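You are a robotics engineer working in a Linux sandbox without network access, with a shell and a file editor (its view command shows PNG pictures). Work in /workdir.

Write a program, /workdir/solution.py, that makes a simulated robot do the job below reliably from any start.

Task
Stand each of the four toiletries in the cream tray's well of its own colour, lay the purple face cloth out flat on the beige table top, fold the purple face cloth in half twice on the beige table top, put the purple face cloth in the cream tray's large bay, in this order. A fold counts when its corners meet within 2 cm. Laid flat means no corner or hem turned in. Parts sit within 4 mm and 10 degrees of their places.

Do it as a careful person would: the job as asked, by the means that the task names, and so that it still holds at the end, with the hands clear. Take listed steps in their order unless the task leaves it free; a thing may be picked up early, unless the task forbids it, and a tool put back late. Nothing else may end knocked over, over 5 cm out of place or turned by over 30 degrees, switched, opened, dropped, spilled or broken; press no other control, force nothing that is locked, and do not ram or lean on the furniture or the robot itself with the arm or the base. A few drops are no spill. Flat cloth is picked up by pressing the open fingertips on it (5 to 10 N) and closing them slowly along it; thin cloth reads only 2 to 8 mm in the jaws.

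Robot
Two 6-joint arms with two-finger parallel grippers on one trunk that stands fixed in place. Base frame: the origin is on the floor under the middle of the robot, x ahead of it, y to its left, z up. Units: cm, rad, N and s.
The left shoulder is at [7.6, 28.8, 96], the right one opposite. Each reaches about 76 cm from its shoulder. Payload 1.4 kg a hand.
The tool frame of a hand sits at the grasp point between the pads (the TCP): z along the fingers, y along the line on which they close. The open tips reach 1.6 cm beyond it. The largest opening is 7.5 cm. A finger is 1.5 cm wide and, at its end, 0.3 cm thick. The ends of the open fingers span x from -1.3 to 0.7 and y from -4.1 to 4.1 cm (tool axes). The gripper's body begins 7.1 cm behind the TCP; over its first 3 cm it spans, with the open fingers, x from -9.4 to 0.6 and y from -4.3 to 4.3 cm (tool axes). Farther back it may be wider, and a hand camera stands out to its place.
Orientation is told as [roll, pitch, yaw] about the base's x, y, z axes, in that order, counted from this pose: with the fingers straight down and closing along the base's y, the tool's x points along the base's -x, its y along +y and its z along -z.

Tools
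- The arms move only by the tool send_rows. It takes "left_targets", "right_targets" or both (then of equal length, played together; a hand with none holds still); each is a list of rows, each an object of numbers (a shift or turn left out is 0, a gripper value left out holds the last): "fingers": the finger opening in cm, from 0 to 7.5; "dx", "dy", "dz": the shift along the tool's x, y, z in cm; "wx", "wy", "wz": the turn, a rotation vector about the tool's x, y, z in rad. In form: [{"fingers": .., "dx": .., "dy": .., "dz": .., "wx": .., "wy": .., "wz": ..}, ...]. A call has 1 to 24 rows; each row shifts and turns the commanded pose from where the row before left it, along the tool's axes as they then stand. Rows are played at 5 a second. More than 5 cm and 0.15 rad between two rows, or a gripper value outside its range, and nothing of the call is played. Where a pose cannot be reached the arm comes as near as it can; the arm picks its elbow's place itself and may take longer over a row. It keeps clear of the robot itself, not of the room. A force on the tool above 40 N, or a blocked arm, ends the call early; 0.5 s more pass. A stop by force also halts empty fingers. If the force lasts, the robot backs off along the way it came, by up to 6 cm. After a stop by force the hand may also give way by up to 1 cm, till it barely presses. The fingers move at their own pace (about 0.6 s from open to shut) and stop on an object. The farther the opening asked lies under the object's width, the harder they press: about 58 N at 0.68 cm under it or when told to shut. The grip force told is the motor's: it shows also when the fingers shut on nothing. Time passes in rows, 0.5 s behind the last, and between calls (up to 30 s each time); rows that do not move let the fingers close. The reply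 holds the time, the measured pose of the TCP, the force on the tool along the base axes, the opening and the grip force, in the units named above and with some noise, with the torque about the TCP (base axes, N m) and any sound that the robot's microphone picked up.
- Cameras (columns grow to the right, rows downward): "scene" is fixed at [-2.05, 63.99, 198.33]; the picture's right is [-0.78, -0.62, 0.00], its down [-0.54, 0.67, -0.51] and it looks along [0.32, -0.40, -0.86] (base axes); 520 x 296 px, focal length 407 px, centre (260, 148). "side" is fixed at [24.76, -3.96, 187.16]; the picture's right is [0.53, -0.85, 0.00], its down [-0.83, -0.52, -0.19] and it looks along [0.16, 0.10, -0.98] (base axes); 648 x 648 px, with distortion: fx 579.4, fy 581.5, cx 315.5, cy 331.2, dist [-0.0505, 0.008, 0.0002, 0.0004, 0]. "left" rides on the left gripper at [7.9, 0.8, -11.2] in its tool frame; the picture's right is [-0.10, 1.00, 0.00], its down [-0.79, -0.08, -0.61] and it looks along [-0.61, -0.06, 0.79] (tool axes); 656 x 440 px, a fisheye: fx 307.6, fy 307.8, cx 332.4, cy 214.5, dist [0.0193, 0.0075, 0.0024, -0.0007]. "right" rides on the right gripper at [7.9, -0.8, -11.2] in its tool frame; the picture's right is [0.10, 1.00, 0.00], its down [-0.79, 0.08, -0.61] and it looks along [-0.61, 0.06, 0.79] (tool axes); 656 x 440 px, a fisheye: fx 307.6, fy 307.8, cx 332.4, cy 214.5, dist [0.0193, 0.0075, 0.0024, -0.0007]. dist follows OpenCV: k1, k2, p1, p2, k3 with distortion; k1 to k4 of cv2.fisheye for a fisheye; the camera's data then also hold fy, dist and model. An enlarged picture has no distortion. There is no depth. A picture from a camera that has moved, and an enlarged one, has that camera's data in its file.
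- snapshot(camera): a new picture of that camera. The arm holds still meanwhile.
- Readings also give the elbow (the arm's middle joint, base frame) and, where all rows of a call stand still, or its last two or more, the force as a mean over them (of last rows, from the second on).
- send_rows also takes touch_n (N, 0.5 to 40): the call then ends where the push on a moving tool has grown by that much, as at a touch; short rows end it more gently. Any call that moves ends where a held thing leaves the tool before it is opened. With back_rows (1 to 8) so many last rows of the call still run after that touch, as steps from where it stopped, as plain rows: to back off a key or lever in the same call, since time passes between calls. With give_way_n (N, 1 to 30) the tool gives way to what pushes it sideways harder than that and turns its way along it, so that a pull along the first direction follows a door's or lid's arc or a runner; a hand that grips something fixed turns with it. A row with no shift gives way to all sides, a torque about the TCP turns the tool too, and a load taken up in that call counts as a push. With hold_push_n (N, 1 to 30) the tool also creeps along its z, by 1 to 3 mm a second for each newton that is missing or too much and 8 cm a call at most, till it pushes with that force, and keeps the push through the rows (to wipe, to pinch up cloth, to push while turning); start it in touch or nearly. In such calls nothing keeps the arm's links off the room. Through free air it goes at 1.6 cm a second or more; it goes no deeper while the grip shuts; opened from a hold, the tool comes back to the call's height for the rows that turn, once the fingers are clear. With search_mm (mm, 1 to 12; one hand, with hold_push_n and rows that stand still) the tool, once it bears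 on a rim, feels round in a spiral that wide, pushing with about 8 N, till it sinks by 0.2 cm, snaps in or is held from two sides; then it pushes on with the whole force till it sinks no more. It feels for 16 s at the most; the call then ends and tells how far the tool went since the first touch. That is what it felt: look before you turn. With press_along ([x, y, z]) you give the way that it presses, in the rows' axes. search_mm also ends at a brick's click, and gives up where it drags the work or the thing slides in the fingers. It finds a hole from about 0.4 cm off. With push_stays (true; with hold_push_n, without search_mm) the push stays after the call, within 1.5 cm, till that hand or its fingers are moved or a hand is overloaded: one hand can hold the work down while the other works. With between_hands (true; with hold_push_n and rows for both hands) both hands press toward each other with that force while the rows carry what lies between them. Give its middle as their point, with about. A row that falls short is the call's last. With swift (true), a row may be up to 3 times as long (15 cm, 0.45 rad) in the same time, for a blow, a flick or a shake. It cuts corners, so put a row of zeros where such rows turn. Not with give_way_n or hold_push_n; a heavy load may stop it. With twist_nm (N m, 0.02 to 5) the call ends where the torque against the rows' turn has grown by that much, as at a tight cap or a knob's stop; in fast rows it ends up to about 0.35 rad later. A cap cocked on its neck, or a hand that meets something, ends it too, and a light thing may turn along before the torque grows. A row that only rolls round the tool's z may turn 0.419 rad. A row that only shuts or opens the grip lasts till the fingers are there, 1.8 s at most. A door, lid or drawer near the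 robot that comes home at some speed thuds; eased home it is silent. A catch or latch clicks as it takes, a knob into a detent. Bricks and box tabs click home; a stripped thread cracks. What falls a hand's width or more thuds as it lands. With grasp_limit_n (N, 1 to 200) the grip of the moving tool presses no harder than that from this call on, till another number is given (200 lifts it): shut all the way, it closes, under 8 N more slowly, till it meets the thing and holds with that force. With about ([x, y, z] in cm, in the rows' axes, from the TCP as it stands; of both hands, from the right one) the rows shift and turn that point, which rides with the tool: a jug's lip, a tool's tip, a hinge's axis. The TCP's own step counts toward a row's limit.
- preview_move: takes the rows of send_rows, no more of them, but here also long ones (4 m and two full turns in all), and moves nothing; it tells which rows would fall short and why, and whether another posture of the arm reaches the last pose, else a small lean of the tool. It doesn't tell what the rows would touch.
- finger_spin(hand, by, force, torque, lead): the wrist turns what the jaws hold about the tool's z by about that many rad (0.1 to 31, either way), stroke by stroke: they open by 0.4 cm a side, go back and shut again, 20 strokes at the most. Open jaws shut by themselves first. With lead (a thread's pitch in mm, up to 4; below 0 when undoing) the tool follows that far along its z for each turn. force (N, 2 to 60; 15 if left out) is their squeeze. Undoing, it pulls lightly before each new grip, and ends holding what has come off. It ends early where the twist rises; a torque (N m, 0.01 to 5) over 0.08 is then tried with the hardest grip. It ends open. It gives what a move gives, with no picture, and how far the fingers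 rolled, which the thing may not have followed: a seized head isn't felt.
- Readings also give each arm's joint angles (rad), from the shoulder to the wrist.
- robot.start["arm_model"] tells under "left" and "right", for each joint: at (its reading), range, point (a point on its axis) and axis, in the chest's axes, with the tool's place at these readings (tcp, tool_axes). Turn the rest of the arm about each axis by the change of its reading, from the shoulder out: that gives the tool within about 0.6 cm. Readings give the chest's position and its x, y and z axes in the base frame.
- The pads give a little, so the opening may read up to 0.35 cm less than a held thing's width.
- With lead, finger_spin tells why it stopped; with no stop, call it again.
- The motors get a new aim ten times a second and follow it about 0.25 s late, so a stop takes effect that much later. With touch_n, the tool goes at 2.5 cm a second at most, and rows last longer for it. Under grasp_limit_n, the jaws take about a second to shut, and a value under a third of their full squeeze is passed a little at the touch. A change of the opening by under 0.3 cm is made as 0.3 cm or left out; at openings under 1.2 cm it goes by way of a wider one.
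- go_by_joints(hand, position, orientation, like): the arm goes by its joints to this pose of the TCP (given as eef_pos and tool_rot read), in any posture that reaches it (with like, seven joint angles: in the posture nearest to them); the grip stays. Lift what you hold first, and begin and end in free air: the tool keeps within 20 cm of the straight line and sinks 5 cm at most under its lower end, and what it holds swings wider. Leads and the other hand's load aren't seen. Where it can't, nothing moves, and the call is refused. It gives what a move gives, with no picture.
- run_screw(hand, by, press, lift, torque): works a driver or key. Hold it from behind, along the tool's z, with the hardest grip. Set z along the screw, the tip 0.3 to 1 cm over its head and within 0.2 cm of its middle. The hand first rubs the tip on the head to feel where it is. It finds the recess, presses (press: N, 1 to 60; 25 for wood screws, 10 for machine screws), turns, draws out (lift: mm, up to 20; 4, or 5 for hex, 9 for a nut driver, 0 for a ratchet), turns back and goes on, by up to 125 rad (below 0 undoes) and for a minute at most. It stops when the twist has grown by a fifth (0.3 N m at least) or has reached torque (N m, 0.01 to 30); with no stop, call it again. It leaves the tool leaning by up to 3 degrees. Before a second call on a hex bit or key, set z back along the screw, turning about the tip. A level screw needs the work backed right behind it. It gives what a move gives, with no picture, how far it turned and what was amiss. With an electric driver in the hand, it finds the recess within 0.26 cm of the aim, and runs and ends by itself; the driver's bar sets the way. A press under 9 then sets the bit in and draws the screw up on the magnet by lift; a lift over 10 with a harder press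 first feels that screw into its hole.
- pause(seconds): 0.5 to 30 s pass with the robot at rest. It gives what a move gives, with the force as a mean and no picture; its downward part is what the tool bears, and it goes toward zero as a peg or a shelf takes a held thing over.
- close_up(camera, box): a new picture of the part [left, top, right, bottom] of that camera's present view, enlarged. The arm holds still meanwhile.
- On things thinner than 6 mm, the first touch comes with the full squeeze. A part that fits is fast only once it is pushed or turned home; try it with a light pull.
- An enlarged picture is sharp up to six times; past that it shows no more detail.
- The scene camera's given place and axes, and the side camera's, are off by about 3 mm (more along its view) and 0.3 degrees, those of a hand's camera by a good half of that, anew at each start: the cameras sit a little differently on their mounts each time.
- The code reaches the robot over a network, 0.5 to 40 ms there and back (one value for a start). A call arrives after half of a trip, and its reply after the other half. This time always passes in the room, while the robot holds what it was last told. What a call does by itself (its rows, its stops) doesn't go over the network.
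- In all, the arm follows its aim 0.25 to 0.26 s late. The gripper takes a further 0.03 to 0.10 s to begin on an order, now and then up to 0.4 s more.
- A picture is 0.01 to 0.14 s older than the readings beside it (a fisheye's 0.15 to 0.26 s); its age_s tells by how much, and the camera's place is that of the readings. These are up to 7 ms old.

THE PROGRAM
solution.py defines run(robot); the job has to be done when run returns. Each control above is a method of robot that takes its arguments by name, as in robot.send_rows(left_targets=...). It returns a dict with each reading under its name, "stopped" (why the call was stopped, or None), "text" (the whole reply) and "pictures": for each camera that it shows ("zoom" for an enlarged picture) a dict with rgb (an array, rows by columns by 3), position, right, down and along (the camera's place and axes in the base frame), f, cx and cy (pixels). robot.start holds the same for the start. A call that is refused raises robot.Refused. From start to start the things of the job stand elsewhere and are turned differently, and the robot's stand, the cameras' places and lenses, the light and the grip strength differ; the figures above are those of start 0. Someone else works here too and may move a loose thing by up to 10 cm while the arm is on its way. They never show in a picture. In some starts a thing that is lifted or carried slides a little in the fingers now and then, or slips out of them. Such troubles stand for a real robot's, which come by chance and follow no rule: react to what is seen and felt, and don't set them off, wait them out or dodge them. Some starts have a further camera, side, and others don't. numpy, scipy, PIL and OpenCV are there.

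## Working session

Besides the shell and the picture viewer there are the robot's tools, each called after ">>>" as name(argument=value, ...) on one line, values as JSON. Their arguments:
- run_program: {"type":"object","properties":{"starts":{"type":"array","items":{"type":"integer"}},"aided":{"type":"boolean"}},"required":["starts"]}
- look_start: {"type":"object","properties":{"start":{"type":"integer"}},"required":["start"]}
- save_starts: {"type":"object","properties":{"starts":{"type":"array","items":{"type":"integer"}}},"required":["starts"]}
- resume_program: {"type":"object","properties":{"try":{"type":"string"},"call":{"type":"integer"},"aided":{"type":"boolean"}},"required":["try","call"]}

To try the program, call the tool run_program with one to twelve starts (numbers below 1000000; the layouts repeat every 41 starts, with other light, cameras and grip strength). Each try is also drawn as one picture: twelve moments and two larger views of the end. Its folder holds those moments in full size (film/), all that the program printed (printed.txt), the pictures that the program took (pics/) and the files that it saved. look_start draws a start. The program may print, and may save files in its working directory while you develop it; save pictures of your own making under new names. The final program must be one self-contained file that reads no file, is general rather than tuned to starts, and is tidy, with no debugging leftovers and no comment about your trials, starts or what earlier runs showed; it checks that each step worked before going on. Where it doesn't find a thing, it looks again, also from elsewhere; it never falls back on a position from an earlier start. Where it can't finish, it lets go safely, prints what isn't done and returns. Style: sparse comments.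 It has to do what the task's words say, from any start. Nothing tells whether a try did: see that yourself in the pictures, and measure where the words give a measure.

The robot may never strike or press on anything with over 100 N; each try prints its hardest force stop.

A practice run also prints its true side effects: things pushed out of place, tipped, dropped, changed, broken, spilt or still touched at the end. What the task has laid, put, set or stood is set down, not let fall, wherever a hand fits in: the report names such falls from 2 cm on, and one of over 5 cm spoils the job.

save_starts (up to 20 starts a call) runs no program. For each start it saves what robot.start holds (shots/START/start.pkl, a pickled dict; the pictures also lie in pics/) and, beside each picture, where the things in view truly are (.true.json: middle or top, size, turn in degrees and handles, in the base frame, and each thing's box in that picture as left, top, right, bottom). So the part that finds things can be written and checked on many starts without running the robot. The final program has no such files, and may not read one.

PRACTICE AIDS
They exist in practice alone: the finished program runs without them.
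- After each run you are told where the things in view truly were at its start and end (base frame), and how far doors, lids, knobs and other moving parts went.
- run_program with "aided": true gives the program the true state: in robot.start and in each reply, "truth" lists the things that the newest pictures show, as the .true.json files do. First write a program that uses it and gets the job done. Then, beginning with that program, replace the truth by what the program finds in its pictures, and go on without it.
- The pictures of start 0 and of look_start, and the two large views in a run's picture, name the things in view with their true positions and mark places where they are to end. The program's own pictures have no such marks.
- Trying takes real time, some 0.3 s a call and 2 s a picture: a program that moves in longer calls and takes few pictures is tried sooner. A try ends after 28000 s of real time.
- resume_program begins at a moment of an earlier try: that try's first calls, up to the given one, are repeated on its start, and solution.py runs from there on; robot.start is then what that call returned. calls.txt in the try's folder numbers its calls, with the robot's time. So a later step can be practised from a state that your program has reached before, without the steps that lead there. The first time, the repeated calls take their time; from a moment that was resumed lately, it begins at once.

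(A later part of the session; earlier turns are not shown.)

```bash
cd /workdir && cat src/l_job.py src/h_outline.py
```

```text
class RedTray:
    """Slides the emptied red tray out of the cloth's way, and back."""

    def __init__(self, hands):
        self.hands, self.bot, self.world = hands, hands.bot, hands.world
        self.home, self.slides = None, 0

    def make_room(self, outline):
        """Slides the tray toward the table's edge or along it, if the cloth's place gains by that; tells whether it did."""
        world = self.world
        if 'red' not in world.known or self.slides > 5:
            return False
        pose = world.pose('red')
        self.home = pose if self.home is None else self.home
        score, square = best_place(self.bot, pose)[0], pose[2] - wrap(pose[2], np.pi / 2)
        limit = min(world.pose('table')[1] - TABLE_SIZE[1] / 2 + 4.8, pose[1])
        goals = [[pose[0], y, square] for y in np.linspace(pose[1], limit, 6)[1:]] + [[x, pose[1], square] for x in (64, 67)]
        gains = [(best_place(self.bot, goal)[0] - score - 0.015 * norm(goal - pose), goal) for goal in np.array(goals)
                 if all(box_distance(within(at, outline.ring), RED_HALF).min() > 0 for at in np.linspace(pose, goal, 8)[1:]) and self.grips(goal)]
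        gain, goal = max(gains, key=lambda g: g[0], default=(0, None))
        if gain > 0.45:
            self.slides += 1
            self.slide(goal)
        return gain > 0.45

    def put_back(self):
        """True once the tray is seen where it stood."""
        if self.home is None:
            return True
        self.bot.watch({self.bot.right: self.world.pose('red')[:2]})
        pose = self.world.pose('red')
        if norm(pose[:2] - self.home[:2]) < 2.0 and abs(wrap(pose[2] - self.home[2], np.pi / 2)) < 0.2:
            return True
        self.slide(self.home)
        return False

    def grips(self, goal):
        """(cost, place on the rim, tool axes) for each grip that can slide the tray to `goal`."""
        world, options = self.world, []
        for outward in circle(4):
            rim = outward * (RED_HALF - 0.25)
            spots = [(placed(at, rim), at[:2] - placed(at, outward)) for at in (world.pose('red'), goal)]
            if min(world.on_table(xy) for xy, _ in spots) > 3:
                options += [(cost + 0.5 * spots[0][1][1], rim, R) for cost, R in self.hands.edge_axes(self.bot.right, spots, 3.0, ignore=['red'])]
        return options

    def slide(self, goal):
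        bot, hands, world, arm = self.bot, self.hands, self.world, self.bot.right
        pose = world.pose('red')
        goal = np.r_[goal[:2], pose[2] + wrap(goal[2] - pose[2], np.pi / 2)]
        _, rim, R = min(self.grips(goal), key=lambda option: option[0], default=[None] * 3)
        if rim is None:
            raise Trouble('the red tray cannot be gripped')
        view = hands.hover({arm: (placed(pose, rim), R)})[arm]
        seen = world.pose('red')
        if norm(seen[:2] - pose[:2]) > 2 or abs(seen[2] - pose[2]) > 0.2:
            raise Trouble('the red tray has moved')
        xy = placed(seen, rim)
        bot.play({arm: [by_tip(lifted(xy, z), R) for z in (77.5, 75.5, 74.5)]}, step=2.0, fingers=3.0, rest=1)
        bot.grip([arm], 0.0)
        trace('rim', bot, arm.opening, arm.tip, xy, view.confirms)
        if not 0.1 < arm.opening < 1.2:
            raise Trouble('the fingers missed the red tray')
        grip, z = within(seen, arm.tip), arm.tip[2] + 0.15
        way = [by_tip(lifted(placed(at, grip), z), turn((at[2] - seen[2]) * UP) @ R) for at in np.linspace(seen, goal, 6)[1:]]
        bot.play({arm: way}, step=1.5, rest=2)
        world.put('red', goal)
        hands.release([arm])
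        bot.look(arm)


class Cloth:
    """Takes the cloth from flat over the two folds into the bay, and starts over where a look shows a step has failed."""

    def __init__(self, bot, centre):
        self.bot, self.world, self.hands = bot, bot.world, ClothHands(bot)
        self.stower = Stower(self.hands)
        self.flattener, self.folder, self.tray = Flattener(self.hands), Folder(self.hands, self.stower), RedTray(self.hands)
        self.centre = centre
        self.folds, self.side, self.open_corners = 0, 0, NOWHERE
        self.stowed, self.busy, self.approved = False, False, False
        self.nudges, self.rejected, self.unfoldings = 0, 0, 0

    def look(self):
        z = FLOOR_Z + 1.5 if self.stowed else TABLE_Z + 0.3
        outline = None if self.centre is None else self.hands.observe(self.centre, z)
        views = self.bot.scan()
        while outline is None:
            view = next(views, None)
            if view is None:
                raise Hopeless('the cloth is not found')
            glimpse = Outline([view], view.origin, 60)
            if glimpse.found:
                outline = self.hands.observe(glimpse.centre, z)
        self.centre = outline.centre
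        return outline

    @staticmethod
    def folds_shown(outline):
        """How often the cloth is folded in half, if its outline is a clean rectangle of such a size; else None."""
        corners, gaps = outline.box()
        lengths = np.sort(norm(corners - np.roll(corners, 1, 0)))
        whole, half = np.abs(lengths - CLOTH_SIDE) < 1.5, np.abs(lengths - CLOTH_SIDE / 2 - 0.9) < 2.2
        trace('shape', None, lengths, gaps, outline.area / CLOTH_SIDE ** 2)
        if whole.all() and gaps.max() < 0.9 and outline.area > 0.95 * CLOTH_SIDE ** 2:
            return 0
        if half[:2].all() and np.abs(lengths[2:] - CLOTH_SIDE - 0.8).max() < 2.2 and gaps.max() < 2.0:
            return 1
        return 2 if half.all() and gaps.max() < 2.4 else None

    @staticmethod
    def squared(outline):
        """The outline of the folded cloth about its middle, with x away from the robot."""
        corners = near_and_far(outline.box()[0])
        return within(np.r_[corners.mean((0, 1)), bearing((corners[:, 0] - corners[:, 1]).sum(0)) - np.pi / 2], outline.ring)

    def even(self, outline):
        """Whether the corners of the first fold meet. A hem that overhangs widens the outline, a sideways shift lengthens it,
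        and a hem that is turned in narrows it."""
        local = self.squared(outline)
        width, shift = breadth(local, -13, 13), (breadth(local[:, ::-1], -5.5, -2.5) - 29.65) / 0.93
        trace('even', self.bot, width, shift, self.rejected)
        return self.accepts(max(math.hypot(2 * max(width - 15.0, 0), shift) - 1.85, 0.55 - shift, 3 * (14.75 - width)))

    def neat(self, outline):
        """Whether the corners of the second fold meet: layers that lie askew cover more of the table."""
        side, width = math.sqrt(outline.area), breadth(self.squared(outline)[:, ::-1], 2, 6)
        trace('neat', self.bot, side, width, self.rejected)
        return self.accepts(3 * max(side - 16.2, 14.9 - side, 13.9 - width))

    def intact(self, outline):
        """Whether the stack has kept its shape on the way to the bay."""
        side, length = math.sqrt(outline.area), max(cv2.minAreaRect(outline.ring.astype(np.float32))[1])
        trace('intact', self.bot, side, length, self.rejected)
        return self.accepts(max(side - 15.4, 12.8 - side, length - 17.5) / 3)

    def accepts(self, excess):
        """Whether a measure that is this far out of its bounds will do; each rejection widens the bounds a little."""
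        good = excess <= 0.12 * self.rejected
        self.rejected += not good
        return good

    def in_bay(self, outline):
        local = within(self.world.pose('kit'), outline.centre) - [BAY_X, 0]
        return abs(local[0]) < 5 and abs(local[1]) < 10

    def settle_in_bay(self, outline):
        """True if the stack is clear of the bay's walls; else slides it toward the middle."""
        kit = self.world.pose('kit')
        local = within(kit, outline.ring) - [BAY_X, 0]
        low, high = np.percentile(local, [3, 97], axis=0)
        over = np.maximum(high, -low) - BAY_HALF
        trace('bay', None, low, high)
        if over.max() < 0.3 or self.nudges == 3:
            return True
        self.nudges += 1
        self.hands.slide(outline.centre, placed(kit, -np.clip((low + high) / 2, -3, 3) * (over > -1)) - kit[:2], FLOOR_Z + 2.4)
        return False

    def fold_once(self, outline, place):
        plan = self.folder.first_fold_plan(outline, place)
        if plan:
            end, self.side = plan[2:]
            self.folds, self.open_corners = 1, placed(end, np.array([[-14, 14.7], [-14, -14.7]]))
            self.approved, self.unfoldings = False, 0
            self.flattener.begin()
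            self.folder.first_fold(*plan)
            self.centre = placed(end, [-7, 0])
        return plan

    def fold_twice(self, outline):
        corners = outline.box()[0]
        plans = self.folder.second_fold_plans(corners, self.side) or self.folder.second_fold_plans(corners, 1 - self.side)
        if plans:
            end = plans[0][4]
            self.folder.second_fold(plans[0])
            self.approved, self.nudges = False, 0
            self.folds, self.open_corners, self.centre = 2, end[:1], (outline.centre + end.mean(0)) / 2
        return plans

    def stow(self, outline):
        """Puts the stack into the bay, or slides it to where it can be taken; False if neither can be done."""
        corners = outline.box()[0]
        plan = self.stower.plan(corners, self.open_corners[0])
        shift = self.stower.better_place(corners, self.open_corners[0], plan[0]) if plan[0] > 1.8 and self.nudges < 2 else None
        if shift is not None:
            self.nudges += 1
            self.hands.slide(outline.centre, shift, TABLE_Z + 2.3)
            self.open_corners, self.centre = self.open_corners + shift, outline.centre + shift
        elif np.isfinite(plan[0]):
            self.open_corners = self.stower.stow(plan)[None]
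            self.stowed, self.centre, self.nudges = True, placed(self.world.pose('kit'), [BAY_X, 0]), 0
        return shift is not None or np.isfinite(plan[0])

    def step(self):
        """Does the next thing; True once the cloth lies folded in the bay."""
        self.hands.setbacks += self.busy
        self.busy = True
        self.hands.let_go()
        if self.hands.setbacks % 3 == 2:
            self.bot.park(*self.bot.arms)
        done = self.advance(self.look())
        self.busy, self.hands.setbacks = False, 0
        return done

    def advance(self, outline):
        shown = self.folds_shown(outline)
        self.folds *= outline.area < 0.75 * CLOTH_SIDE ** 2
        trace('stage', self.bot, self.folds, shown, self.side)
        self.stowed = self.in_bay(outline)
        if self.stowed and self.folds == 2 and self.intact(outline):
            return self.settle_in_bay(outline)
        if not self.folds and self.tray.make_room(outline):
            return False
        place = best_place(self.bot, self.world.pose('red') if 'red' in self.world.known else None)[1]
        if shown == 0 and self.fold_once(outline, place):
            return False
        if self.folds and shown == self.folds and not self.stowed:
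            self.approved = self.approved or (self.even if shown == 1 else self.neat)(outline)
            if self.approved and (self.fold_twice if shown == 1 else self.stow)(outline):
                return False
        self.undo(outline, place)
        return False

    def undo(self, outline, place):
        """Makes a move toward the flat cloth."""
        self.approved, self.stowed = False, False
        if self.folds == 1 and self.unfoldings < 2 and abs(outline.area / CLOTH_SIDE ** 2 - 0.52) < 0.06:
            self.unfoldings += 1
            self.centre = self.flattener.unfold(outline.box()[0], (-0.6, 0.6)[self.side], place)
            return
        if self.folds and outline.area < 0.6 * CLOTH_SIDE ** 2:
            self.flattener.begin(1 + (outline.area < 0.36 * CLOTH_SIDE ** 2), self.open_corners)
        self.folds = 0
        self.centre = self.flattener.advance(outline, place)


def persist(step, tries):
    """Repeats a step till it gets through and reports nothing left to do."""
    for _ in range(tries):
        try:
            if step() is not False:
                return True
        except (Trouble, ValueError, IndexError, np.linalg.LinAlgError) as trouble:
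            trace('trouble', None, trouble)
        except Hopeless as reason:
            print(reason)
            break
    return False


class Corner:
    """A point of the cloth's outline: its place, the ways along its two edges and how far these run straight."""

    def __init__(self, ring, seen, k, step):
        def stretch(sign, start, end):
            return ring[(k + sign * np.arange(round(start / step), round(end / step) + 1)) % len(ring)]

        lines = []
        for sign in (1, -1):
            points = stretch(sign, 0.8, 3.6)
            way = np.linalg.svd(points - points.mean(0))[2][0]
            lines.append((points.mean(0), way * np.sign(way @ (points[-1] - points[0]))))
        (a, u), (b, v) = lines
        self.edges, self.inward = np.array([u, v]), unit(u + v)
        self.angle = math.acos(np.clip(u @ v, -1, 1))
        apex = a + u * np.linalg.lstsq(np.c_[u, -v], b - a, rcond=1e-3)[0][0]
        self.blunt = norm(ring - apex).min()
        self.at = apex if self.blunt < 0.6 else ring[k]
        self.runs = []
        for sign in (1, -1):
            points = stretch(sign, 0.8, 32) - self.at
            bulge = np.abs(np.tril(left_of(unit(points)) @ points.T)).max(1)
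            self.runs.append(norm(points[np.argmax(np.r_[bulge > 0.3 + 0.025 * norm(points), True]) - 1]))
        self.seen = seen[(k + np.arange(-8, 9)) % len(ring)].mean() > 0.7

    @property
    def squareness(self):
        """About 1 for one of the cloth's own corners lying free, less for the end of a fold."""
        right = math.exp(-((self.angle - np.pi / 2) / 0.3) ** 2)
        return right * (0.5 + 0.25 * np.minimum(np.array(self.runs) / 10, 1).sum()) / (1 + (self.blunt / 0.8) ** 2)


class Outline:
    """The cloth's outline on the table top, merged from some views."""
    CELL, STEP = 0.15, 0.2

    def __init__(self, views, centre, half=36.0, z=TABLE_Z + 0.3):
        self.views = views
        self.origin = np.asarray(centre[:2]) - half
        cells = self.origin + self.CELL * np.stack(np.mgrid[:2 * half / self.CELL, :2 * half / self.CELL], -1)
        cloth, bare = np.zeros((2,) + cells.shape[:2], bool)
        for view in views:
            purple = view.colour('purple')
            clear = ~purple & ~view.hidden & (view.table | view.colour('red') | ~view.by_fingers) & (view.value > 30)
            close = norm(cells - view.origin[:2]) < 1.9 * (view.origin[2] - z)
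            found = view.at(blur(np.dstack([purple, clear]), 0.7), lifted(cells, z)) > 0.5
            cloth |= found[..., 0] & close
            bare |= found[..., 1] & close
        parts = blobs(grown(grown(cloth & ~bare, -1), 1), 20 / self.CELL ** 2)
        self.found, self.corners = bool(parts), []
        if not parts:
            return
        self.mask = ndimage.binary_fill_holes(parts[0])
        self.area, self.centre = self.mask.sum() * self.CELL ** 2, cells[self.mask].mean(0)
        pixels = max(cv2.findContours(self.mask.astype(np.uint8), cv2.RETR_EXTERNAL, cv2.CHAIN_APPROX_NONE)[0], key=len)[:, 0, ::-1]
        seen = grown(bare & ~self.mask, 5)[tuple(pixels.T)]
        ring = ndimage.gaussian_filter1d(cells[tuple(pixels.T)], 1.2, axis=0, mode='wrap')
        length = np.r_[0, np.cumsum(norm(np.diff(ring, axis=0)))]
        even = np.arange(0, length[-1], self.STEP)
        self.ring = np.stack([np.interp(even, length, c) for c in ring.T], -1)
        self.seen = np.interp(even, length, seen) > 0.5
        ahead, back = (np.roll(self.ring, k, 0) - self.ring for k in (-10, 10))
        bend = wrap(bearing(ahead) - bearing(-back))
        bend *= np.sign(bend.sum())
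        peaks = np.nonzero((bend == ndimage.maximum_filter1d(bend, 21, mode='wrap')) & (bend > 0.6))[0]
        self.corners = [c for c in (Corner(self.ring, self.seen, k, self.STEP) for k in peaks) if c.seen]

    def nearest(self, xy, within):
        near = [c for c in self.corners if norm(c.at - xy) < within]
        return min(near, key=lambda c: norm(c.at - xy), default=None)

    def box(self):
        """The rectangle that fits best, as its four corners, and how far the outline strays from it near each of them."""
        (x, y), size, angle = cv2.minAreaRect(self.ring.astype(np.float32))
        pose, half = np.array([x, y, rad(angle)]), np.array(size) / 2
        local = within(pose, self.ring)
        side = np.argmin(np.c_[half - local, half + local], 1)
        lines = []
        for k in range(4):
            points = self.ring[side == k] if (side == k).sum() > 5 else self.ring
            vx, vy, px, py = cv2.fitLine(points.astype(np.float32), cv2.DIST_HUBER, 0.2, 0.01, 0.01).ravel()
            lines.append((np.array([-vy, vx]), vx * py - vy * px))
        corners = np.array([np.linalg.lstsq(np.array([a[0], b[0]]), np.array([a[1], b[1]]), rcond=1e-3)[0]
                            for a, b in zip(lines, lines[1:] + lines[:1])], float)
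        return corners, norm(corners[:, None] - self.ring).min(1)


def breadth(points, low, high):
    """How far apart along x the two sides of a centred outline lie, where y is between these bounds."""
    x = points[(points[:, 1] > low) & (points[:, 1] < high), 0]
    return x[x > 3].mean() - x[x < -3].mean()


def hem_shift(view, edge, inward):
    """How far inward of `edge` a close view shows the cloth's outline; None if it shows none there."""
    close = Outline([view], edge, 12)
    if not close.found:
        return None
    local = within(np.r_[edge, bearing(inward)], close.ring[close.seen])
    local = local[(np.abs(local[:, 0]) < 3.5) & (np.abs(local[:, 1]) < 4.5)]
    return np.median(local[:, 0]) if len(local) > 8 else None


def hem_and_fold(view, corner, way, along, radius):
    """How far from a corner of the lower layer its hem and a fold of this radius lie; None if the view hides the fold."""
    close = Outline([view], corner + 7 * (way + along), 22)
    if not close.found:
        return None
    u, v = (close.ring - corner) @ way, (close.ring - corner) @ along
    straight = close.seen & (np.abs(np.roll(u, 4) - np.roll(u, -4)) < 0.6) & (v > 0.5) & (v < 8)
    hem, fold = u[straight & (u > -0.5) & (u < 3)], u[straight & (np.abs(u - 16) < 6)]
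    if len(fold) < 6:
        return None
    slope = (np.median(fold) - (view.origin[:2] - corner) @ way) / (view.origin[2] - TABLE_Z)
    return np.median(hem) if len(hem) > 5 else 0.0, np.median(fold) - slope * (radius - 0.3) - radius * (math.hypot(1, slope) - 1)
```

>>> run_program(starts=[410,412,417,419,429,439,446,443,423,448,445], aided=true)

```text
start 410: the program ran to its end; ended at 631 s after 335 calls; force stops 0; side effects: none; picture: runs/076_start410/film.png
truly, at the start (base frame, cm): cream shower kit tray middle [49.3, 29.2, 75.7], turned -165.0 degrees; shower gel bottle middle [41.4, -29.9, 79.8], turned -83.0 degrees; shampoo bottle middle [40.5, -22.0, 79.3], turned -83.0 degrees; hand cream jar middle [32.5, -22.9, 76.9], turned -83.0 degrees; deodorant stick middle [33.5, -30.8, 78.1], turned -83.0 degrees; purple face cloth middle [67.8, -22.4, 75.9], its own corners [[67.7, -21.0, 74.3], [76.3, -13.6, 74.3], [67.5, -33.0, 74.3], [52.9, -21.9, 74.4]], 36% lying open; beige table top top [64.5, 23.0, 74.0], turned -90.0 degrees; cream tray's large bay top [53.4, 30.3, 74.4], turned -165.0 degrees; red toiletry tray middle [37.0, -26.4, 74.6], turned -83.0 degrees; glass cleaner spray middle [47.8, -54.0, 99.0], turned -6.0 degrees; glass cleaner trigger middle [44.4, -53.6, 108.2], turned to -0.0 degrees (shut 0.0, open 20.0); sanitiser trigger middle [57.4, -52.8, 108.2], turned to -0.0 degrees (shut 0.0, open 20.0); sanitiser spray middle [60.8, -53.1, 99.0], turned -5.0 degrees
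truly, at the end (base frame, cm): cream shower kit tray middle [49.3, 29.2, 75.7], turned -165.0 degrees; shower gel bottle middle [42.5, 15.6, 79.8], turned -105.0 degrees; shampoo bottle middle [40.6, 23.0, 79.3], turned -16.0 degrees; hand cream jar middle [38.7, 30.3, 76.9], turned -4.0 degrees; deodorant stick middle [36.8, 37.8, 78.1], turned 25.0 degrees; purple face cloth middle [36.7, -9.6, 75.0], its own corners [[42.6, -12.7, 74.7], [37.9, 5.8, 74.4], [52.0, -4.1, 74.3], [38.6, -25.5, 75.2]], 53% lying open; beige table top top [64.5, 23.0, 74.0], turned -90.0 degrees; cream tray's large bay top [53.4, 30.3, 74.4], turned -165.0 degrees; glass cleaner trigger middle [44.4, -53.6, 108.2], turned to -0.0 degrees (shut 0.0, open 20.0); glass cleaner spray middle [47.8, -54.0, 99.0], turned -6.0 degrees; descaler trigger middle [45.1, -64.2, 108.2], turned to -0.0 degrees (shut 0.0, open 20.0); descaler spray middle [48.4, -63.5, 99.0], turned 13.0 degrees; red toiletry tray middle [37.3, -27.7, 74.6], turned -82.0 degrees; sanitiser trigger middle [57.4, -52.8, 108.2], turned to -0.0 degrees (shut 0.0, open 20.0); toilet gel bottle middle [49.7, -73.9, 97.4], turned 15.0 degrees
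truly, parts that move: glass cleaner trigger turns from 0 (shut) to 20 (open) degrees: -0 at the start, -0 to -0 on the way, -0 at the end; sanitiser trigger turns from 0 (shut) to 20 (open) degrees: -0 at the start, -0 to -0 on the way, -0 at the end; descaler trigger turns from 0 (shut) to 20 (open) degrees: -0 at the start, -0 to -0 on the way, -0 at the end; degreaser trigger turns from 0 (shut) to 20 (open) degrees: -0 at the start, -0 to -0 on the way, -0 at the end; bathroom cleaner trigger turns from 0 (shut) to 20 (open) degrees: -0 at the start, -0 to -0 on the way, -0 at the end
time cap
Not done: the cloth does not lie folded twice in the bay.
631.2 335 2303

start 412: the program ran to its end; ended at 419 s after 231 calls; force stops 2, the hardest at 40 N; side effects: none; picture: runs/076_start412/film.png
truly, at the start (base frame, cm): cream shower kit tray middle [42.5, 34.0, 75.7], turned 16.0 degrees; shower gel bottle middle [37.3, -18.2, 79.8], turned -70.0 degrees; shampoo bottle middle [34.5, -10.7, 79.3], turned -70.0 degrees; hand cream jar middle [27.0, -13.5, 76.9], turned -70.0 degrees; deodorant stick middle [29.8, -21.0, 78.1], turned -70.0 degrees; purple face cloth middle [62.3, -20.7, 75.9], its own corners [[62.7, -20.2, 74.2], [74.3, -16.3, 74.3], [59.0, -30.1, 74.3], [48.6, -16.0, 74.4]], 34% lying open; beige table top top [59.5, 28.0, 74.0], turned -90.0 degrees; cream tray's large bay top [38.4, 32.8, 74.4], turned 16.0 degrees; red toiletry tray middle [32.2, -15.9, 74.6], turned -70.0 degrees; glass cleaner spray middle [42.8, -49.0, 99.0], turned -6.0 degrees; glass cleaner trigger middle [39.4, -48.6, 108.2], turned to -0.0 degrees (shut 0.0, open 20.0)
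truly, at the end (base frame, cm): cream shower kit tray middle [42.5, 34.0, 75.7], turned 16.0 degrees; shower gel bottle middle [48.9, 47.6, 79.8], turned 9.0 degrees; shampoo bottle middle [51.1, 40.4, 79.3], turned -3.0 degrees; hand cream jar middle [53.3, 33.0, 76.9], turned -2.0 degrees; deodorant stick middle [55.4, 25.7, 78.1], turned -10.0 degrees; purple face cloth middle [38.4, 33.2, 75.9], its own corners [[33.9, 25.9, 77.0], [33.1, 25.5, 76.3], [33.3, 25.8, 74.7], [33.9, 27.2, 74.7]], 24% lying open; beige table top top [59.5, 28.0, 74.0], turned -90.0 degrees; cream tray's large bay top [38.4, 32.8, 74.4], turned 16.0 degrees; glass cleaner trigger middle [39.4, -48.6, 108.2], turned to -0.0 degrees (shut 0.0, open 20.0); glass cleaner spray middle [42.8, -49.0, 99.0], turned -6.0 degrees; descaler trigger middle [40.1, -59.2, 108.2], turned to -0.0 degrees (shut 0.0, open 20.0); descaler spray middle [43.4, -58.5, 99.0], turned 13.0 degrees; toilet gel bottle middle [44.7, -68.9, 97.4], turned 15.0 degrees; sanitiser trigger middle [52.4, -47.8, 108.2], turned to -0.0 degrees (shut 0.0, open 20.0); degreaser trigger middle [53.0, -57.6, 108.2], turned to -0.0 degrees (shut 0.0, open 20.0); sanitiser spray middle [55.8, -48.1, 99.0], turned -5.0 degrees
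truly, parts that move: glass cleaner trigger turns from 0 (shut) to 20 (open) degrees: -0 at the start, -0 to -0 on the way, -0 at the end; sanitiser trigger turns from 0 (shut) to 20 (open) degrees: -0 at the start, -0 to -0 on the way, -0 at the end; descaler trigger turns from 0 (shut) to 20 (open) degrees: -0 at the start, -0 to -0 on the way, -0 at the end; degreaser trigger turns from 0 (shut) to 20 (open) degrees: -0 at the start, -0 to -0 on the way, -0 at the end; bathroom cleaner trigger turns from 0 (shut) to 20 (open) degrees: -0 at the start, -0 to -0 on the way, -0 at the end; floor cleaner trigger turns from 0 (shut) to 20 (open) degrees: -0 at the start, -0 to -0 on the way, -0 at the end
419.5 231 1632

start 417: the simulator could not run this start; take another

start 419: the program ran to its end; ended at 622 s after 318 calls; force stops 0; side effects: none; picture: runs/076_start419/film.png
truly, at the start (base frame, cm): cream shower kit tray middle [44.1, 62.8, 75.7], turned -85.0 degrees; shower gel bottle middle [37.5, -4.1, 79.8], turned -77.0 degrees; shampoo bottle middle [35.7, 3.7, 79.3], turned -77.0 degrees; hand cream jar middle [27.9, 2.0, 76.9], turned -77.0 degrees; deodorant stick middle [29.7, -5.8, 78.1], turned -77.0 degrees; purple face cloth middle [61.4, -4.4, 75.9], its own corners [[61.4, -3.1, 74.3], [73.0, -0.1, 74.3], [56.4, -14.5, 74.3], [48.1, 2.4, 74.4]], 37% lying open; beige table top top [59.5, 43.0, 74.0], turned -90.0 degrees; cream tray's large bay top [43.7, 67.1, 74.4], turned -85.0 degrees; glass cleaner trigger middle [39.4, -33.6, 108.2], turned to -0.0 degrees (shut 0.0, open 20.0); descaler spray middle [43.5, -43.5, 99.0], turned 13.0 degrees; glass cleaner spray middle [42.8, -34.0, 99.0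], turned -6.0 degrees; toilet gel bottle middle [44.7, -53.9, 97.4], turned 15.0 degrees; sanitiser trigger middle [52.4, -32.8, 108.2], turned to -0.0 degrees (shut 0.0, open 20.0); degreaser spray middle [56.4, -42.6, 99.0], turned 0.0 degrees; sanitiser spray middle [55.8, -33.1, 99.0], turned -5.0 degrees; red toiletry tray middle [32.7, -1.1, 74.6], turned -77.0 degrees
truly, at the end (base frame, cm): cream shower kit tray middle [44.1, 62.8, 75.7], turned -85.0 degrees; shower gel bottle middle [56.4, 53.8, 79.8], turned -4.0 degrees; shampoo bottle middle [48.8, 53.2, 79.3], turned -8.0 degrees; hand cream jar middle [41.2, 52.5, 76.9], turned 67.0 degrees; deodorant stick middle [33.5, 51.9, 78.1], turned 17.0 degrees; purple face cloth middle [40.6, 15.6, 74.8], its own corners [[26.0, 11.1, 76.5], [26.8, 28.6, 74.3], [55.9, 28.0, 75.0], [50.4, -1.0, 74.8]], 78% lying open; beige table top top [59.5, 43.0, 74.0], turned -90.0 degrees; cream tray's large bay top [43.7, 67.1, 74.4], turned -85.0 degrees; descaler trigger middle [40.2, -44.2, 108.2], turned to -0.0 degrees (shut 0.0, open 20.0); descaler spray middle [43.5, -43.5, 99.0], turned 13.0 degrees; glass cleaner trigger middle [39.4, -33.6, 108.2], turned to -0.0 degrees (shut 0.0, open 20.0); glass cleaner spray middle [42.8, -34.0, 99.0], turned -6.0 degrees; toilet gel bottle middle [44.7, -53.9, 97.4], turned 15.0 degrees; degreaser trigger middle [53.0, -42.6, 108.2], turned to -0.0 degrees (shut 0.0, open 20.0); sanitiser trigger middle [52.4, -32.8, 108.2], turned to -0.0 degrees (shut 0.0, open 20.0); degreaser spray middle [56.4, -42.6, 99.0], turned 0.0 degrees
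truly, parts that move: glass cleaner trigger turns from 0 (shut) to 20 (open) degrees: -0 at the start, -0 to -0 on the way, -0 at the end; sanitiser trigger turns from 0 (shut) to 20 (open) degrees: -0 at the start, -0 to -0 on the way, -0 at the end; degreaser trigger turns from 0 (shut) to 20 (open) degrees: -0 at the start, -0 to -0 on the way, -0 at the end; bathroom cleaner trigger turns from 0 (shut) to 20 (open) degrees: -0 at the start, -0 to -0 on the way, -0 at the end; descaler trigger turns from 0 (shut) to 20 (open) degrees: -0 at the start, -0 to -0 on the way, -0 at the end; floor cleaner trigger turns from 0 (shut) to 20 (open) degrees: -0 at the start, -0 to -0 on the way, -0 at the end
time cap
Not done: the cloth does not lie folded twice in the bay.
621.7 318 2453

start 429: the simulator could not run this start; take another

start 439: the program ran to its end; ended at 789 s after 372 calls; force stops 1, the hardest at 40 N; side effects: none; picture: runs/076_start439/film.png
truly, at the start (base frame, cm): cream shower kit tray middle [36.1, 52.0, 75.7], turned -80.0 degrees; shower gel bottle middle [30.1, -16.9, 79.8], turned -92.0 degrees; shampoo bottle middle [30.4, -8.9, 79.3], turned -92.0 degrees; hand cream jar middle [22.4, -8.7, 76.9], turned -92.0 degrees; deodorant stick middle [22.1, -16.6, 78.1], turned -92.0 degrees; purple face cloth middle [55.7, -5.7, 76.0], its own corners [[55.8, -4.8, 74.3], [66.9, -1.1, 74.3], [49.0, -18.3, 74.3], [42.4, 0.3, 74.4]], 35% lying open; beige table top top [54.5, 33.0, 74.0], turned -90.0 degrees; cream tray's large bay top [35.3, 56.2, 74.4], turned -80.0 degrees; red toiletry tray middle [26.2, -12.8, 74.6], turned -92.0 degrees; leaflet middle [71.3, 33.0, 87.3], turned -85.0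 degrees; glass cleaner spray middle [37.8, -44.0, 99.0], turned -6.0 degrees
truly, at the end (base frame, cm): cream shower kit tray middle [36.0, 52.1, 75.7], turned -81.0 degrees; shower gel bottle middle [49.0, 44.1, 79.8], turned -82.0 degrees; shampoo bottle middle [41.4, 42.7, 79.3], turned 0.0 degrees; hand cream jar middle [22.4, -8.6, 76.9], turned -92.0 degrees; deodorant stick middle [26.3, 40.3, 78.1], turned 67.0 degrees; purple face cloth middle [54.4, 7.5, 76.0], its own corners [[55.5, 6.3, 74.2], [63.9, 0.1, 77.3], [41.8, 8.3, 74.4], [57.8, 19.0, 74.3]], 31% lying open; beige table top top [54.5, 33.0, 74.0], turned -90.0 degrees; cream tray's large bay top [35.3, 56.3, 74.4], turned -81.0 degrees; glass cleaner trigger middle [34.4, -43.6, 108.2], turned to -0.0 degrees (shut 0.0, open 20.0); glass cleaner spray middle [37.8, -44.0, 99.0], turned -6.0 degrees; descaler trigger middle [35.1, -54.2, 108.2], turned to -0.0 degrees (shut 0.0, open 20.0); descaler spray middle [38.5, -53.5, 99.0], turned 13.0 degrees; toilet gel bottle middle [39.7, -63.9, 97.4], turned 15.0 degrees; sanitiser trigger middle [47.4, -42.8, 108.2], turned to -0.0 degrees (shut 0.0, open 20.0); degreaser trigger middle [48.0, -52.6, 108.2], turned to -0.0 degrees (shut 0.0, open 20.0); sanitiser spray middle [50.8, -43.1, 99.0], turned -5.0 degrees
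truly, parts that move: sanitiser trigger turns from 0 (shut) to 20 (open) degrees: -0 at the start, -0 to -0 on the way, -0 at the end; glass cleaner trigger turns from 0 (shut) to 20 (open) degrees: -0 at the start, -0 to -0 on the way, -0 at the end; degreaser trigger turns from 0 (shut) to 20 (open) degrees: -0 at the start, -0 to -0 on the way, -0 at the end; bathroom cleaner trigger turns from 0 (shut) to 20 (open) degrees: -0 at the start, -0 to -0 on the way, -0 at the end; descaler trigger turns from 0 (shut) to 20 (open) degrees: -0 at the start, -0 to -0 on the way, -0 at the end
time cap
Not done: the cloth does not lie folded twice in the bay.
Not done: not seen standing in its well: pink
788.7 372 2403

start 446: the program ran to its end; ended at 578 s after 339 calls; force stops 2, the hardest at 40 N; side effects: none; picture: runs/076_start446/film.png
truly, at the start (base frame, cm): cream shower kit tray middle [47.5, 30.4, 75.7], turned -80.0 degrees; shower gel bottle middle [39.9, -38.0, 79.8], turned -88.0 degrees; shampoo bottle middle [39.6, -30.0, 79.3], turned -88.0 degrees; hand cream jar middle [31.6, -30.3, 76.9], turned -88.0 degrees; deodorant stick middle [31.9, -38.3, 78.1], turned -88.0 degrees; purple face cloth middle [64.8, -29.3, 76.0], its own corners [[65.9, -29.3, 74.2], [76.8, -26.3, 74.4], [60.2, -38.4, 74.3], [51.2, -22.5, 74.5]], 33% lying open; beige table top top [64.5, 13.0, 74.0], turned -90.0 degrees; cream tray's large bay top [46.8, 34.6, 74.4], turned -80.0 degrees; glass cleaner trigger middle [44.4, -63.6, 108.2], turned to -0.0 degrees (shut 0.0, open 20.0); glass cleaner spray middle [47.8, -64.0, 99.0], turned -6.0 degrees; red toiletry tray middle [35.7, -34.2, 74.6], turned -88.0 degrees; descaler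 spray middle [48.4, -73.5, 99.0], turned 13.0 degrees; descaler trigger middle [45.1, -74.2, 108.2], turned to -0.0 degrees (shut 0.0, open 20.0); sanitiser trigger middle [57.4, -62.8, 108.2], turned to -0.0 degrees (shut 0.0, open 20.0); sanitiser spray middle [60.8, -63.1, 99.0], turned -5.0 degrees; toilet gel bottle middle [49.7, -83.9, 97.4], turned 15.0 degrees
truly, at the end (base frame, cm): cream shower kit tray middle [47.5, 30.4, 75.7], turned -80.0 degrees; shower gel bottle middle [60.5, 22.5, 79.8], turned 2.0 degrees; shampoo bottle middle [53.0, 21.1, 79.3], turned -24.0 degrees; hand cream jar middle [45.4, 20.0, 76.9], turned -81.0 degrees; deodorant stick middle [37.9, 18.7, 78.1], turned 2.0 degrees; purple face cloth middle [46.2, 35.5, 75.6], its own corners [[39.2, 38.7, 77.7], [39.7, 41.6, 77.4], [38.0, 42.2, 75.8], [38.2, 42.0, 75.3]], 28% lying open; beige table top top [64.5, 13.0, 74.0], turned -90.0 degrees; cream tray's large bay top [46.8, 34.6, 74.4], turned -80.0 degrees; red toiletry tray middle [34.4, -34.1, 74.6], turned -85.0 degrees; glass cleaner trigger middle [44.4, -63.6, 108.2], turned to -0.0 degrees (shut 0.0, open 20.0); glass cleaner spray middle [47.8, -64.0, 99.0], turned -6.0 degrees; descaler spray middle [48.4, -73.5, 99.0], turned 13.0 degrees; sanitiser trigger middle [57.4, -62.8, 108.2], turned to -0.0 degrees (shut 0.0, open 20.0)
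truly, parts that move: glass cleaner trigger turns from 0 (shut) to 20 (open) degrees: -0 at the start, -0 to -0 on the way, -0 at the end; descaler trigger turns from 0 (shut) to 20 (open) degrees: -0 at the start, -0 to -0 on the way, -0 at the end; sanitiser trigger turns from 0 (shut) to 20 (open) degrees: -0 at the start, -0 to -0 on the way, -0 at the end; degreaser trigger turns from 0 (shut) to 20 (open) degrees: -0 at the start, -0 to -0 on the way, -0 at the end; bathroom cleaner trigger turns from 0 (shut) to 20 (open) degrees: -0 at the start, -0 to -0 on the way, -0 at the end
time cap
Not done: the cloth does not lie folded twice in the bay.
578.0 339 1985

start 443: the program ran to its end; ended at 364 s after 207 calls; force stops 1, the hardest at 46 N; side effects: none; picture: runs/076_start443/film.png
truly, at the start (base frame, cm): cream shower kit tray middle [41.9, 42.3, 75.7], turned 73.0 degrees; shower gel bottle middle [34.7, -25.3, 79.8], turned -96.0 degrees; shampoo bottle middle [35.6, -17.3, 79.3], turned -96.0 degrees; hand cream jar middle [27.6, -16.5, 76.9], turned -96.0 degrees; deodorant stick middle [26.8, -24.5, 78.1], turned -96.0 degrees; purple face cloth middle [62.0, -15.3, 76.1], its own corners [[62.0, -15.1, 74.2], [73.0, -12.3, 74.3], [56.4, -25.1, 74.3], [49.7, -7.8, 74.4]], 33% lying open; beige table top top [59.5, 28.0, 74.0], turned -90.0 degrees; cream tray's large bay top [40.6, 38.1, 74.4], turned 73.0 degrees; glass cleaner trigger middle [39.4, -48.6, 108.2], turned to -0.0 degrees (shut 0.0, open 20.0); glass cleaner spray middle [42.8, -49.0, 99.0], turned -6.0 degrees; descaler trigger middle [40.1, -59.2, 108.2], turned to -0.0 degrees (shut 0.0, open 20.0); descaler spray middle [43.4, -58.5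, 99.0], turned 13.0 degrees; sanitiser trigger middle [52.4, -47.8, 108.2], turned to -0.0 degrees (shut 0.0, open 20.0); sanitiser spray middle [55.8, -48.1, 99.0], turned -5.0 degrees; degreaser trigger middle [53.0, -57.6, 108.2], turned to -0.0 degrees (shut 0.0, open 20.0); toilet gel bottle middle [44.7, -68.9, 97.4], turned 15.0 degrees
truly, at the end (base frame, cm): cream shower kit tray middle [41.9, 42.3, 75.7], turned 73.0 degrees; shower gel bottle middle [34.0, 55.3, 79.8], turned 29.0 degrees; shampoo bottle middle [41.2, 52.8, 79.3], turned -5.0 degrees; hand cream jar middle [48.5, 50.7, 76.9], turned 55.0 degrees; deodorant stick middle [55.7, 48.5, 78.1], turned -6.0 degrees; purple face cloth middle [43.1, 38.6, 76.0], its own corners [[47.3, 31.7, 76.4], [45.8, 31.0, 78.8], [45.7, 30.0, 77.7], [46.6, 30.3, 77.3]], 25% lying open; beige table top top [59.5, 28.0, 74.0], turned -90.0 degrees; cream tray's large bay top [40.7, 38.1, 74.4], turned 73.0 degrees; glass cleaner trigger middle [39.4, -48.6, 108.2], turned to -0.0 degrees (shut 0.0, open 20.0); glass cleaner spray middle [42.8, -49.0, 99.0], turned -6.0 degrees; descaler trigger middle [40.1, -59.2, 108.2], turned to -0.0 degrees (shut 0.0, open 20.0); descaler spray middle [43.4, -58.5, 99.0], turned 13.0 degrees; toilet gel bottle middle [44.7, -68.9, 97.4], turned 15.0 degrees; sanitiser trigger middle [52.4, -47.8, 108.2], turned to -0.0 degrees (shut 0.0, open 20.0); red toiletry tray middle [31.2, -20.9, 74.6], turned -96.0 degrees; degreaser trigger middle [53.0, -57.6, 108.2], turned to -0.0 degrees (shut 0.0, open 20.0)
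truly, parts that move: glass cleaner trigger turns from 0 (shut) to 20 (open) degrees: -0 at the start, -0 to -0 on the way, -0 at the end; descaler trigger turns from 0 (shut) to 20 (open) degrees: -0 at the start, -0 to -0 on the way, -0 at the end; sanitiser trigger turns from 0 (shut) to 20 (open) degrees: -0 at the start, -0 to -0 on the way, -0 at the end; degreaser trigger turns from 0 (shut) to 20 (open) degrees: -0 at the start, -0 to -0 on the way, -0 at the end; bathroom cleaner trigger turns from 0 (shut) to 20 (open) degrees: -0 at the start, -0 to -0 on the way, -0 at the end
363.6 207 1559

start 423: the program ran to its end; ended at 611 s after 319 calls; force stops 0; side effects: none; picture: runs/076_start423/film.png
truly, at the start (base frame, cm): cream shower kit tray middle [46.7, 30.0, 75.7], turned -74.0 degrees; shower gel bottle middle [39.4, -37.4, 79.8], turned -97.0 degrees; shampoo bottle middle [40.4, -29.4, 79.3], turned -97.0 degrees; hand cream jar middle [32.5, -28.5, 76.9], turned -97.0 degrees; deodorant stick middle [31.5, -36.4, 78.1], turned -97.0 degrees; purple face cloth middle [66.8, -27.0, 75.7], its own corners [[66.6, -25.2, 74.3], [76.5, -19.3, 74.3], [59.3, -32.9, 74.3], [51.4, -24.8, 74.4]], 40% lying open; beige table top top [64.5, 13.0, 74.0], turned -90.0 degrees; cream tray's large bay top [45.6, 34.2, 74.4], turned -74.0 degrees; red toiletry tray middle [35.9, -32.9, 74.6], turned -97.0 degrees
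truly, at the end (base frame, cm): cream shower kit tray middle [46.8, 30.0, 75.7], turned -74.0 degrees; shower gel bottle middle [60.5, 23.6, 79.8], turned -1.0 degrees; shampoo bottle middle [53.2, 21.5, 79.3], turned -19.0 degrees; hand cream jar middle [45.9, 19.4, 76.9], turned -86.0 degrees; deodorant stick middle [38.5, 17.2, 78.1], turned 2.0 degrees; purple face cloth middle [45.7, -11.1, 75.7], its own corners [[50.2, -4.9, 74.3], [53.5, -17.5, 74.6], [49.8, -9.5, 74.3], [44.6, 1.0, 74.7]], 35% lying open; beige table top top [64.5, 13.0, 74.0], turned -90.0 degrees; cream tray's large bay top [45.6, 34.2, 74.4], turned -74.0 degrees; red toiletry tray middle [36.3, -34.5, 74.6], turned -90.0 degrees; glass cleaner trigger middle [44.4, -63.6, 108.2], turned to -0.0 degrees (shut 0.0, open 20.0); glass cleaner spray middle [47.8, -64.0, 99.0], turned -6.0 degrees; descaler spray middle [48.4, -73.5, 99.0], turned 13.0 degrees
truly, parts that move: sanitiser trigger turns from 0 (shut) to 20 (open) degrees: -0 at the start, -0 to -0 on the way, -0 at the end; glass cleaner trigger turns from 0 (shut) to 20 (open) degrees: -0 at the start, -0 to -0 on the way, -0 at the end; descaler trigger turns from 0 (shut) to 20 (open) degrees: -0 at the start, -0 to -0 on the way, -0 at the end; bathroom cleaner trigger turns from 0 (shut) to 20 (open) degrees: -0 at the start, -0 to -0 on the way, -0 at the end; degreaser trigger turns from 0 (shut) to 20 (open) degrees: -0 at the start, -0 to -0 on the way, -0 at the end
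time cap
Not done: the cloth does not lie folded twice in the bay.
610.9 319 2102

start 448: the program ran to its end; ended at 594 s after 311 calls; force stops 1, the hardest at 46 N; side effects: none; picture: runs/076_start448/film.png
truly, at the start (base frame, cm): cream shower kit tray middle [38.9, 37.0, 75.7], turned 1.0 degrees; shower gel bottle middle [35.2, -25.0, 79.8], turned -109.0 degrees; shampoo bottle middle [37.8, -17.5, 79.3], turned -109.0 degrees; hand cream jar middle [30.2, -14.9, 76.9], turned -109.0 degrees; deodorant stick middle [27.6, -22.4, 78.1], turned -109.0 degrees; purple face cloth middle [63.5, -22.0, 75.9], its own corners [[63.6, -21.1, 74.3], [74.7, -18.1, 74.4], [59.4, -34.3, 73.4], [50.4, -14.0, 74.4]], 38% lying open; beige table top top [59.5, 28.0, 74.0], turned -90.0 degrees; cream tray's large bay top [34.6, 36.9, 74.4], turned 1.0 degrees; red toiletry tray middle [32.7, -19.9, 74.6], turned -109.0 degrees; glass cleaner trigger middle [39.4, -48.6, 108.2], turned to -0.0 degrees (shut 0.0, open 20.0); glass cleaner spray middle [42.8, -49.0, 99.0], turned -6.0 degrees; sanitiser trigger middle [52.4, -47.8, 108.2], turned to -0.0 degrees (shut 0.0, open 20.0); sanitiser spray middle [55.8, -48.1, 99.0], turned -5.0 degrees
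truly, at the end (base frame, cm): cream shower kit tray middle [38.5, 41.1, 75.7], turned 8.0 degrees; shower gel bottle middle [46.9, 53.8, 79.8], turned 3.0 degrees; shampoo bottle middle [47.8, 46.2, 79.3], turned -28.0 degrees; hand cream jar middle [49.0, 38.7, 76.9], turned -35.0 degrees; deodorant stick middle [50.0, 31.1, 78.1], turned -41.0 degrees; purple face cloth middle [44.9, 1.1, 74.3], its own corners [[59.6, 15.2, 74.3], [59.4, -13.3, 74.3], [30.8, -11.6, 74.5], [30.6, 15.6, 75.5]], 99% lying open; beige table top top [59.5, 28.0, 74.0], turned -90.0 degrees; cream tray's large bay top [34.2, 40.6, 74.4], turned 8.0 degrees; glass cleaner trigger middle [39.4, -48.6, 108.2], turned to -0.0 degrees (shut 0.0, open 20.0); glass cleaner spray middle [42.8, -49.0, 99.0], turned -6.0 degrees; descaler trigger middle [40.1, -59.2, 108.2], turned to -0.0 degrees (shut 0.0, open 20.0); descaler spray middle [43.4, -58.5, 99.0], turned 13.0 degrees; toilet gel bottle middle [44.7, -68.9, 97.4], turned 15.0 degrees; sanitiser trigger middle [52.4, -47.8, 108.2], turned to -0.0 degrees (shut 0.0, open 20.0); red toiletry tray middle [32.7, -21.0, 74.6], turned -108.0 degrees; degreaser trigger middle [53.0, -57.6, 108.2], turned to -0.0 degrees (shut 0.0, open 20.0)
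truly, parts that move: glass cleaner trigger turns from 0 (shut) to 20 (open) degrees: -0 at the start, -0 to -0 on the way, -0 at the end; sanitiser trigger turns from 0 (shut) to 20 (open) degrees: -0 at the start, -0 to -0 on the way, -0 at the end; descaler trigger turns from 0 (shut) to 20 (open) degrees: -0 at the start, -0 to -0 on the way, -0 at the end; degreaser trigger turns from 0 (shut) to 20 (open) degrees: -0 at the start, -0 to -0 on the way, -0 at the end; bathroom cleaner trigger turns from 0 (shut) to 20 (open) degrees: -0 at the start, -0 to -0 on the way, -0 at the end; floor cleaner trigger turns from 0 (shut) to 20 (open) degrees: -0 at the start, -0 to -0 on the way, -0 at the end
time cap
Not done: the cloth does not lie folded twice in the bay.
593.7 311 2314

start 445: the program ran to its end; ended at 471 s after 253 calls; force stops 2, the hardest at 41 N; side effects: none; picture: runs/076_start445/film.png
truly, at the start (base frame, cm): cream shower kit tray middle [39.2, 40.5, 75.7], turned -92.0 degrees; shower gel bottle middle [36.5, -30.9, 79.8], turned -109.0 degrees; shampoo bottle middle [39.0, -23.3, 79.3], turned -109.0 degrees; hand cream jar middle [31.4, -20.8, 76.9], turned -109.0 degrees; deodorant stick middle [28.9, -28.3, 78.1], turned -109.0 degrees; purple face cloth middle [58.8, -30.9, 75.8], its own corners [[58.9, -29.1, 74.3], [70.1, -24.6, 74.3], [53.0, -39.1, 74.3], [43.4, -26.6, 74.4]], 40% lying open; beige table top top [59.5, 18.0, 74.0], turned -90.0 degrees; cream tray's large bay top [39.4, 44.8, 74.4], turned -92.0 degrees; red toiletry tray middle [34.0, -25.8, 74.6], turned -109.0 degrees; glass cleaner spray middle [42.8, -59.0, 99.0], turned -6.0 degrees
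truly, at the end (base frame, cm): cream shower kit tray middle [39.2, 40.5, 75.7], turned -92.0 degrees; shower gel bottle middle [50.3, 30.0, 79.8], turned -15.0 degrees; shampoo bottle middle [42.6, 30.4, 79.3], turned -28.0 degrees; hand cream jar middle [35.1, 30.7, 76.9], turned -134.0 degrees; deodorant stick middle [27.3, 31.0, 78.1], turned -64.0 degrees; purple face cloth middle [38.3, 43.6, 76.0], its own corners [[31.8, 50.0, 75.7], [32.4, 50.0, 77.7], [33.2, 51.2, 76.9], [33.3, 51.0, 76.2]], 25% lying open; beige table top top [59.5, 18.0, 74.0], turned -90.0 degrees; cream tray's large bay top [39.4, 44.8, 74.4], turned -92.0 degrees; glass cleaner trigger middle [39.4, -58.6, 108.2], turned to -0.0 degrees (shut 0.0, open 20.0); glass cleaner spray middle [42.8, -59.0, 99.0], turned -6.0 degrees; descaler spray middle [43.4, -68.5, 99.0], turned 13.0 degrees; red toiletry tray middle [34.0, -25.8, 74.6], turned -109.0 degrees; sanitiser trigger middle [52.4, -57.8, 108.2], turned to -0.0 degrees (shut 0.0, open 20.0); sanitiser spray middle [55.8, -58.1, 99.0], turned -5.0 degrees; toilet gel bottle middle [44.7, -78.9, 97.4], turned 15.0 degrees
truly, parts that move: sanitiser trigger turns from 0 (shut) to 20 (open) degrees: -0 at the start, -0 to -0 on the way, -0 at the end; glass cleaner trigger turns from 0 (shut) to 20 (open) degrees: -0 at the start, -0 to -0 on the way, -0 at the end; descaler trigger turns from 0 (shut) to 20 (open) degrees: -0 at the start, -0 to -0 on the way, -0 at the end; degreaser trigger turns from 0 (shut) to 20 (open) degrees: -0 at the start, -0 to -0 on the way, -0 at the end; bathroom cleaner trigger turns from 0 (shut) to 20 (open) degrees: -0 at the start, -0 to -0 on the way, -0 at the end; brown carton back bottom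 flap turns from 90 (shut) to 0 (open) degrees: 0 at the start, 0 to 0 on the way, 0 at the end; brown carton left bottom flap turns from 90 (shut) to 0 (open) degrees: 0 at the start, 0 to 0 on the way, 0 at the end; brown carton front bottom flap turns from 90 (shut) to 0 (open) degrees: 0 at the start, 0 to 0 on the way, 0 at the end
471.1 253 1812
```

```bash
cd /workdir && cat dev/story.py && python3 dev/story.py 076_start410 076_start412 076_start419 | cut -c1-210
```

```text
"""story.py RUN..: one short line per cloth step"""
import sys,re
for r in sys.argv[1:]:
    out=[];cur=''
    for l in open('/workdir/runs/%s/log.txt'%r):
        t=l.split()[0] if l.split() else ''
        if 'BOTTLES' in l: out.append('B@%s'%t)
        elif 'OUTLINE' in l: m=re.search(r'OUTLINE (\d+) seen (\S+) area (\S+) open (\S+)',l); cur='o%s:%s'%(m[1],m[4])+('' if float(m[2])>.93 else '(seen%s)'%m[2])
        elif 'STAGE' in l: m=re.search(r'STAGE (\d+) (\S+) (\S+)',l); out.append('|%d %s f%s/%s'%(float(t),cur,m[2],m[3][0]))
        elif ' FOLD 1' in l: out.append(re.sub(r', 7\d\.\d','',l.split('FOLD 1')[1].split('hems')[0]).replace(' ',''))
        elif ' FOLD 2' in l: out.append(re.sub(r', 7\d\.\d','',l.split('L2..4')[1]).replace(' ','').replace('spread','=').strip())
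        elif 'TROUBLE' in l: out.append('T(%s)'%' '.join(l.split()[3:])[:48])
        elif ' PINCH' in l: out.append('P'+','.join(a+b for a,b in re.findall(r"\('(\w)', ([\d.]+)",l)))
        elif ' SCOOP' in l: out.append('S'+','.join(a+b for a,b in re.findall(r"\('(\w)', ([\d.]+)",l)))
        elif ' rim ' in l: out.append('rim')
        elif ' even ' in l or ' neat ' in l: p=l.split(); out.append('%s(%s,%s)'%(p[1],p[3],p[4]))
        elif ' LOWER' in l: out.append('L'+l.split(',')[1].strip())
        elif ' stretch ' in l and not out[-1].startswith('spr'): out.append('spr'+l.split()[-1][0])
    print(r[4:],' '.join(out),'\n')
start410 T(the blue one has moved) B@263.9 |269 o1:0.36 f0/N rim |293 o3:0.36 f0/N Pr0.0 Pr0.69 |332 o6:0.46 f0/N Pl0.34,r0.36 sprF |359 o9:0.99 f0/0 Pl0.61,r0.63 |397 o10:0.52 f1/1 [[-0.9,-1.2],[1.6,-1.7]] eve

start412 B@172.8 |178 o1:0.34 f0/N rim |201 o2:0.34 f0/N Pr0.47 |228 o4:0.48 f0/N Pl0.23,r0.47 sprF |262 o7:1.0 f0/0 Pl0.7,r0.62 |296 o8:0.5 f1/1 [[-0.7,0.6],[-1.4,3.0]] even(15.34,0.96) Sr0.66 L16.23 L15.01 |3

start419 B@162.3 |168 o1:0.37 f0/N rim |190 o2:0.37 f0/N T(no free way for the right hand) |193 o3:0.37 f0/N Pl0.28 |222 o5:0.56 f0/N Pl0.5,r0.34 sprF |254 o8:0.99 f0/0 Pl0.4,r0.68 |285 o9:0.53 f1/1 [[-1.4,-1.1
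```

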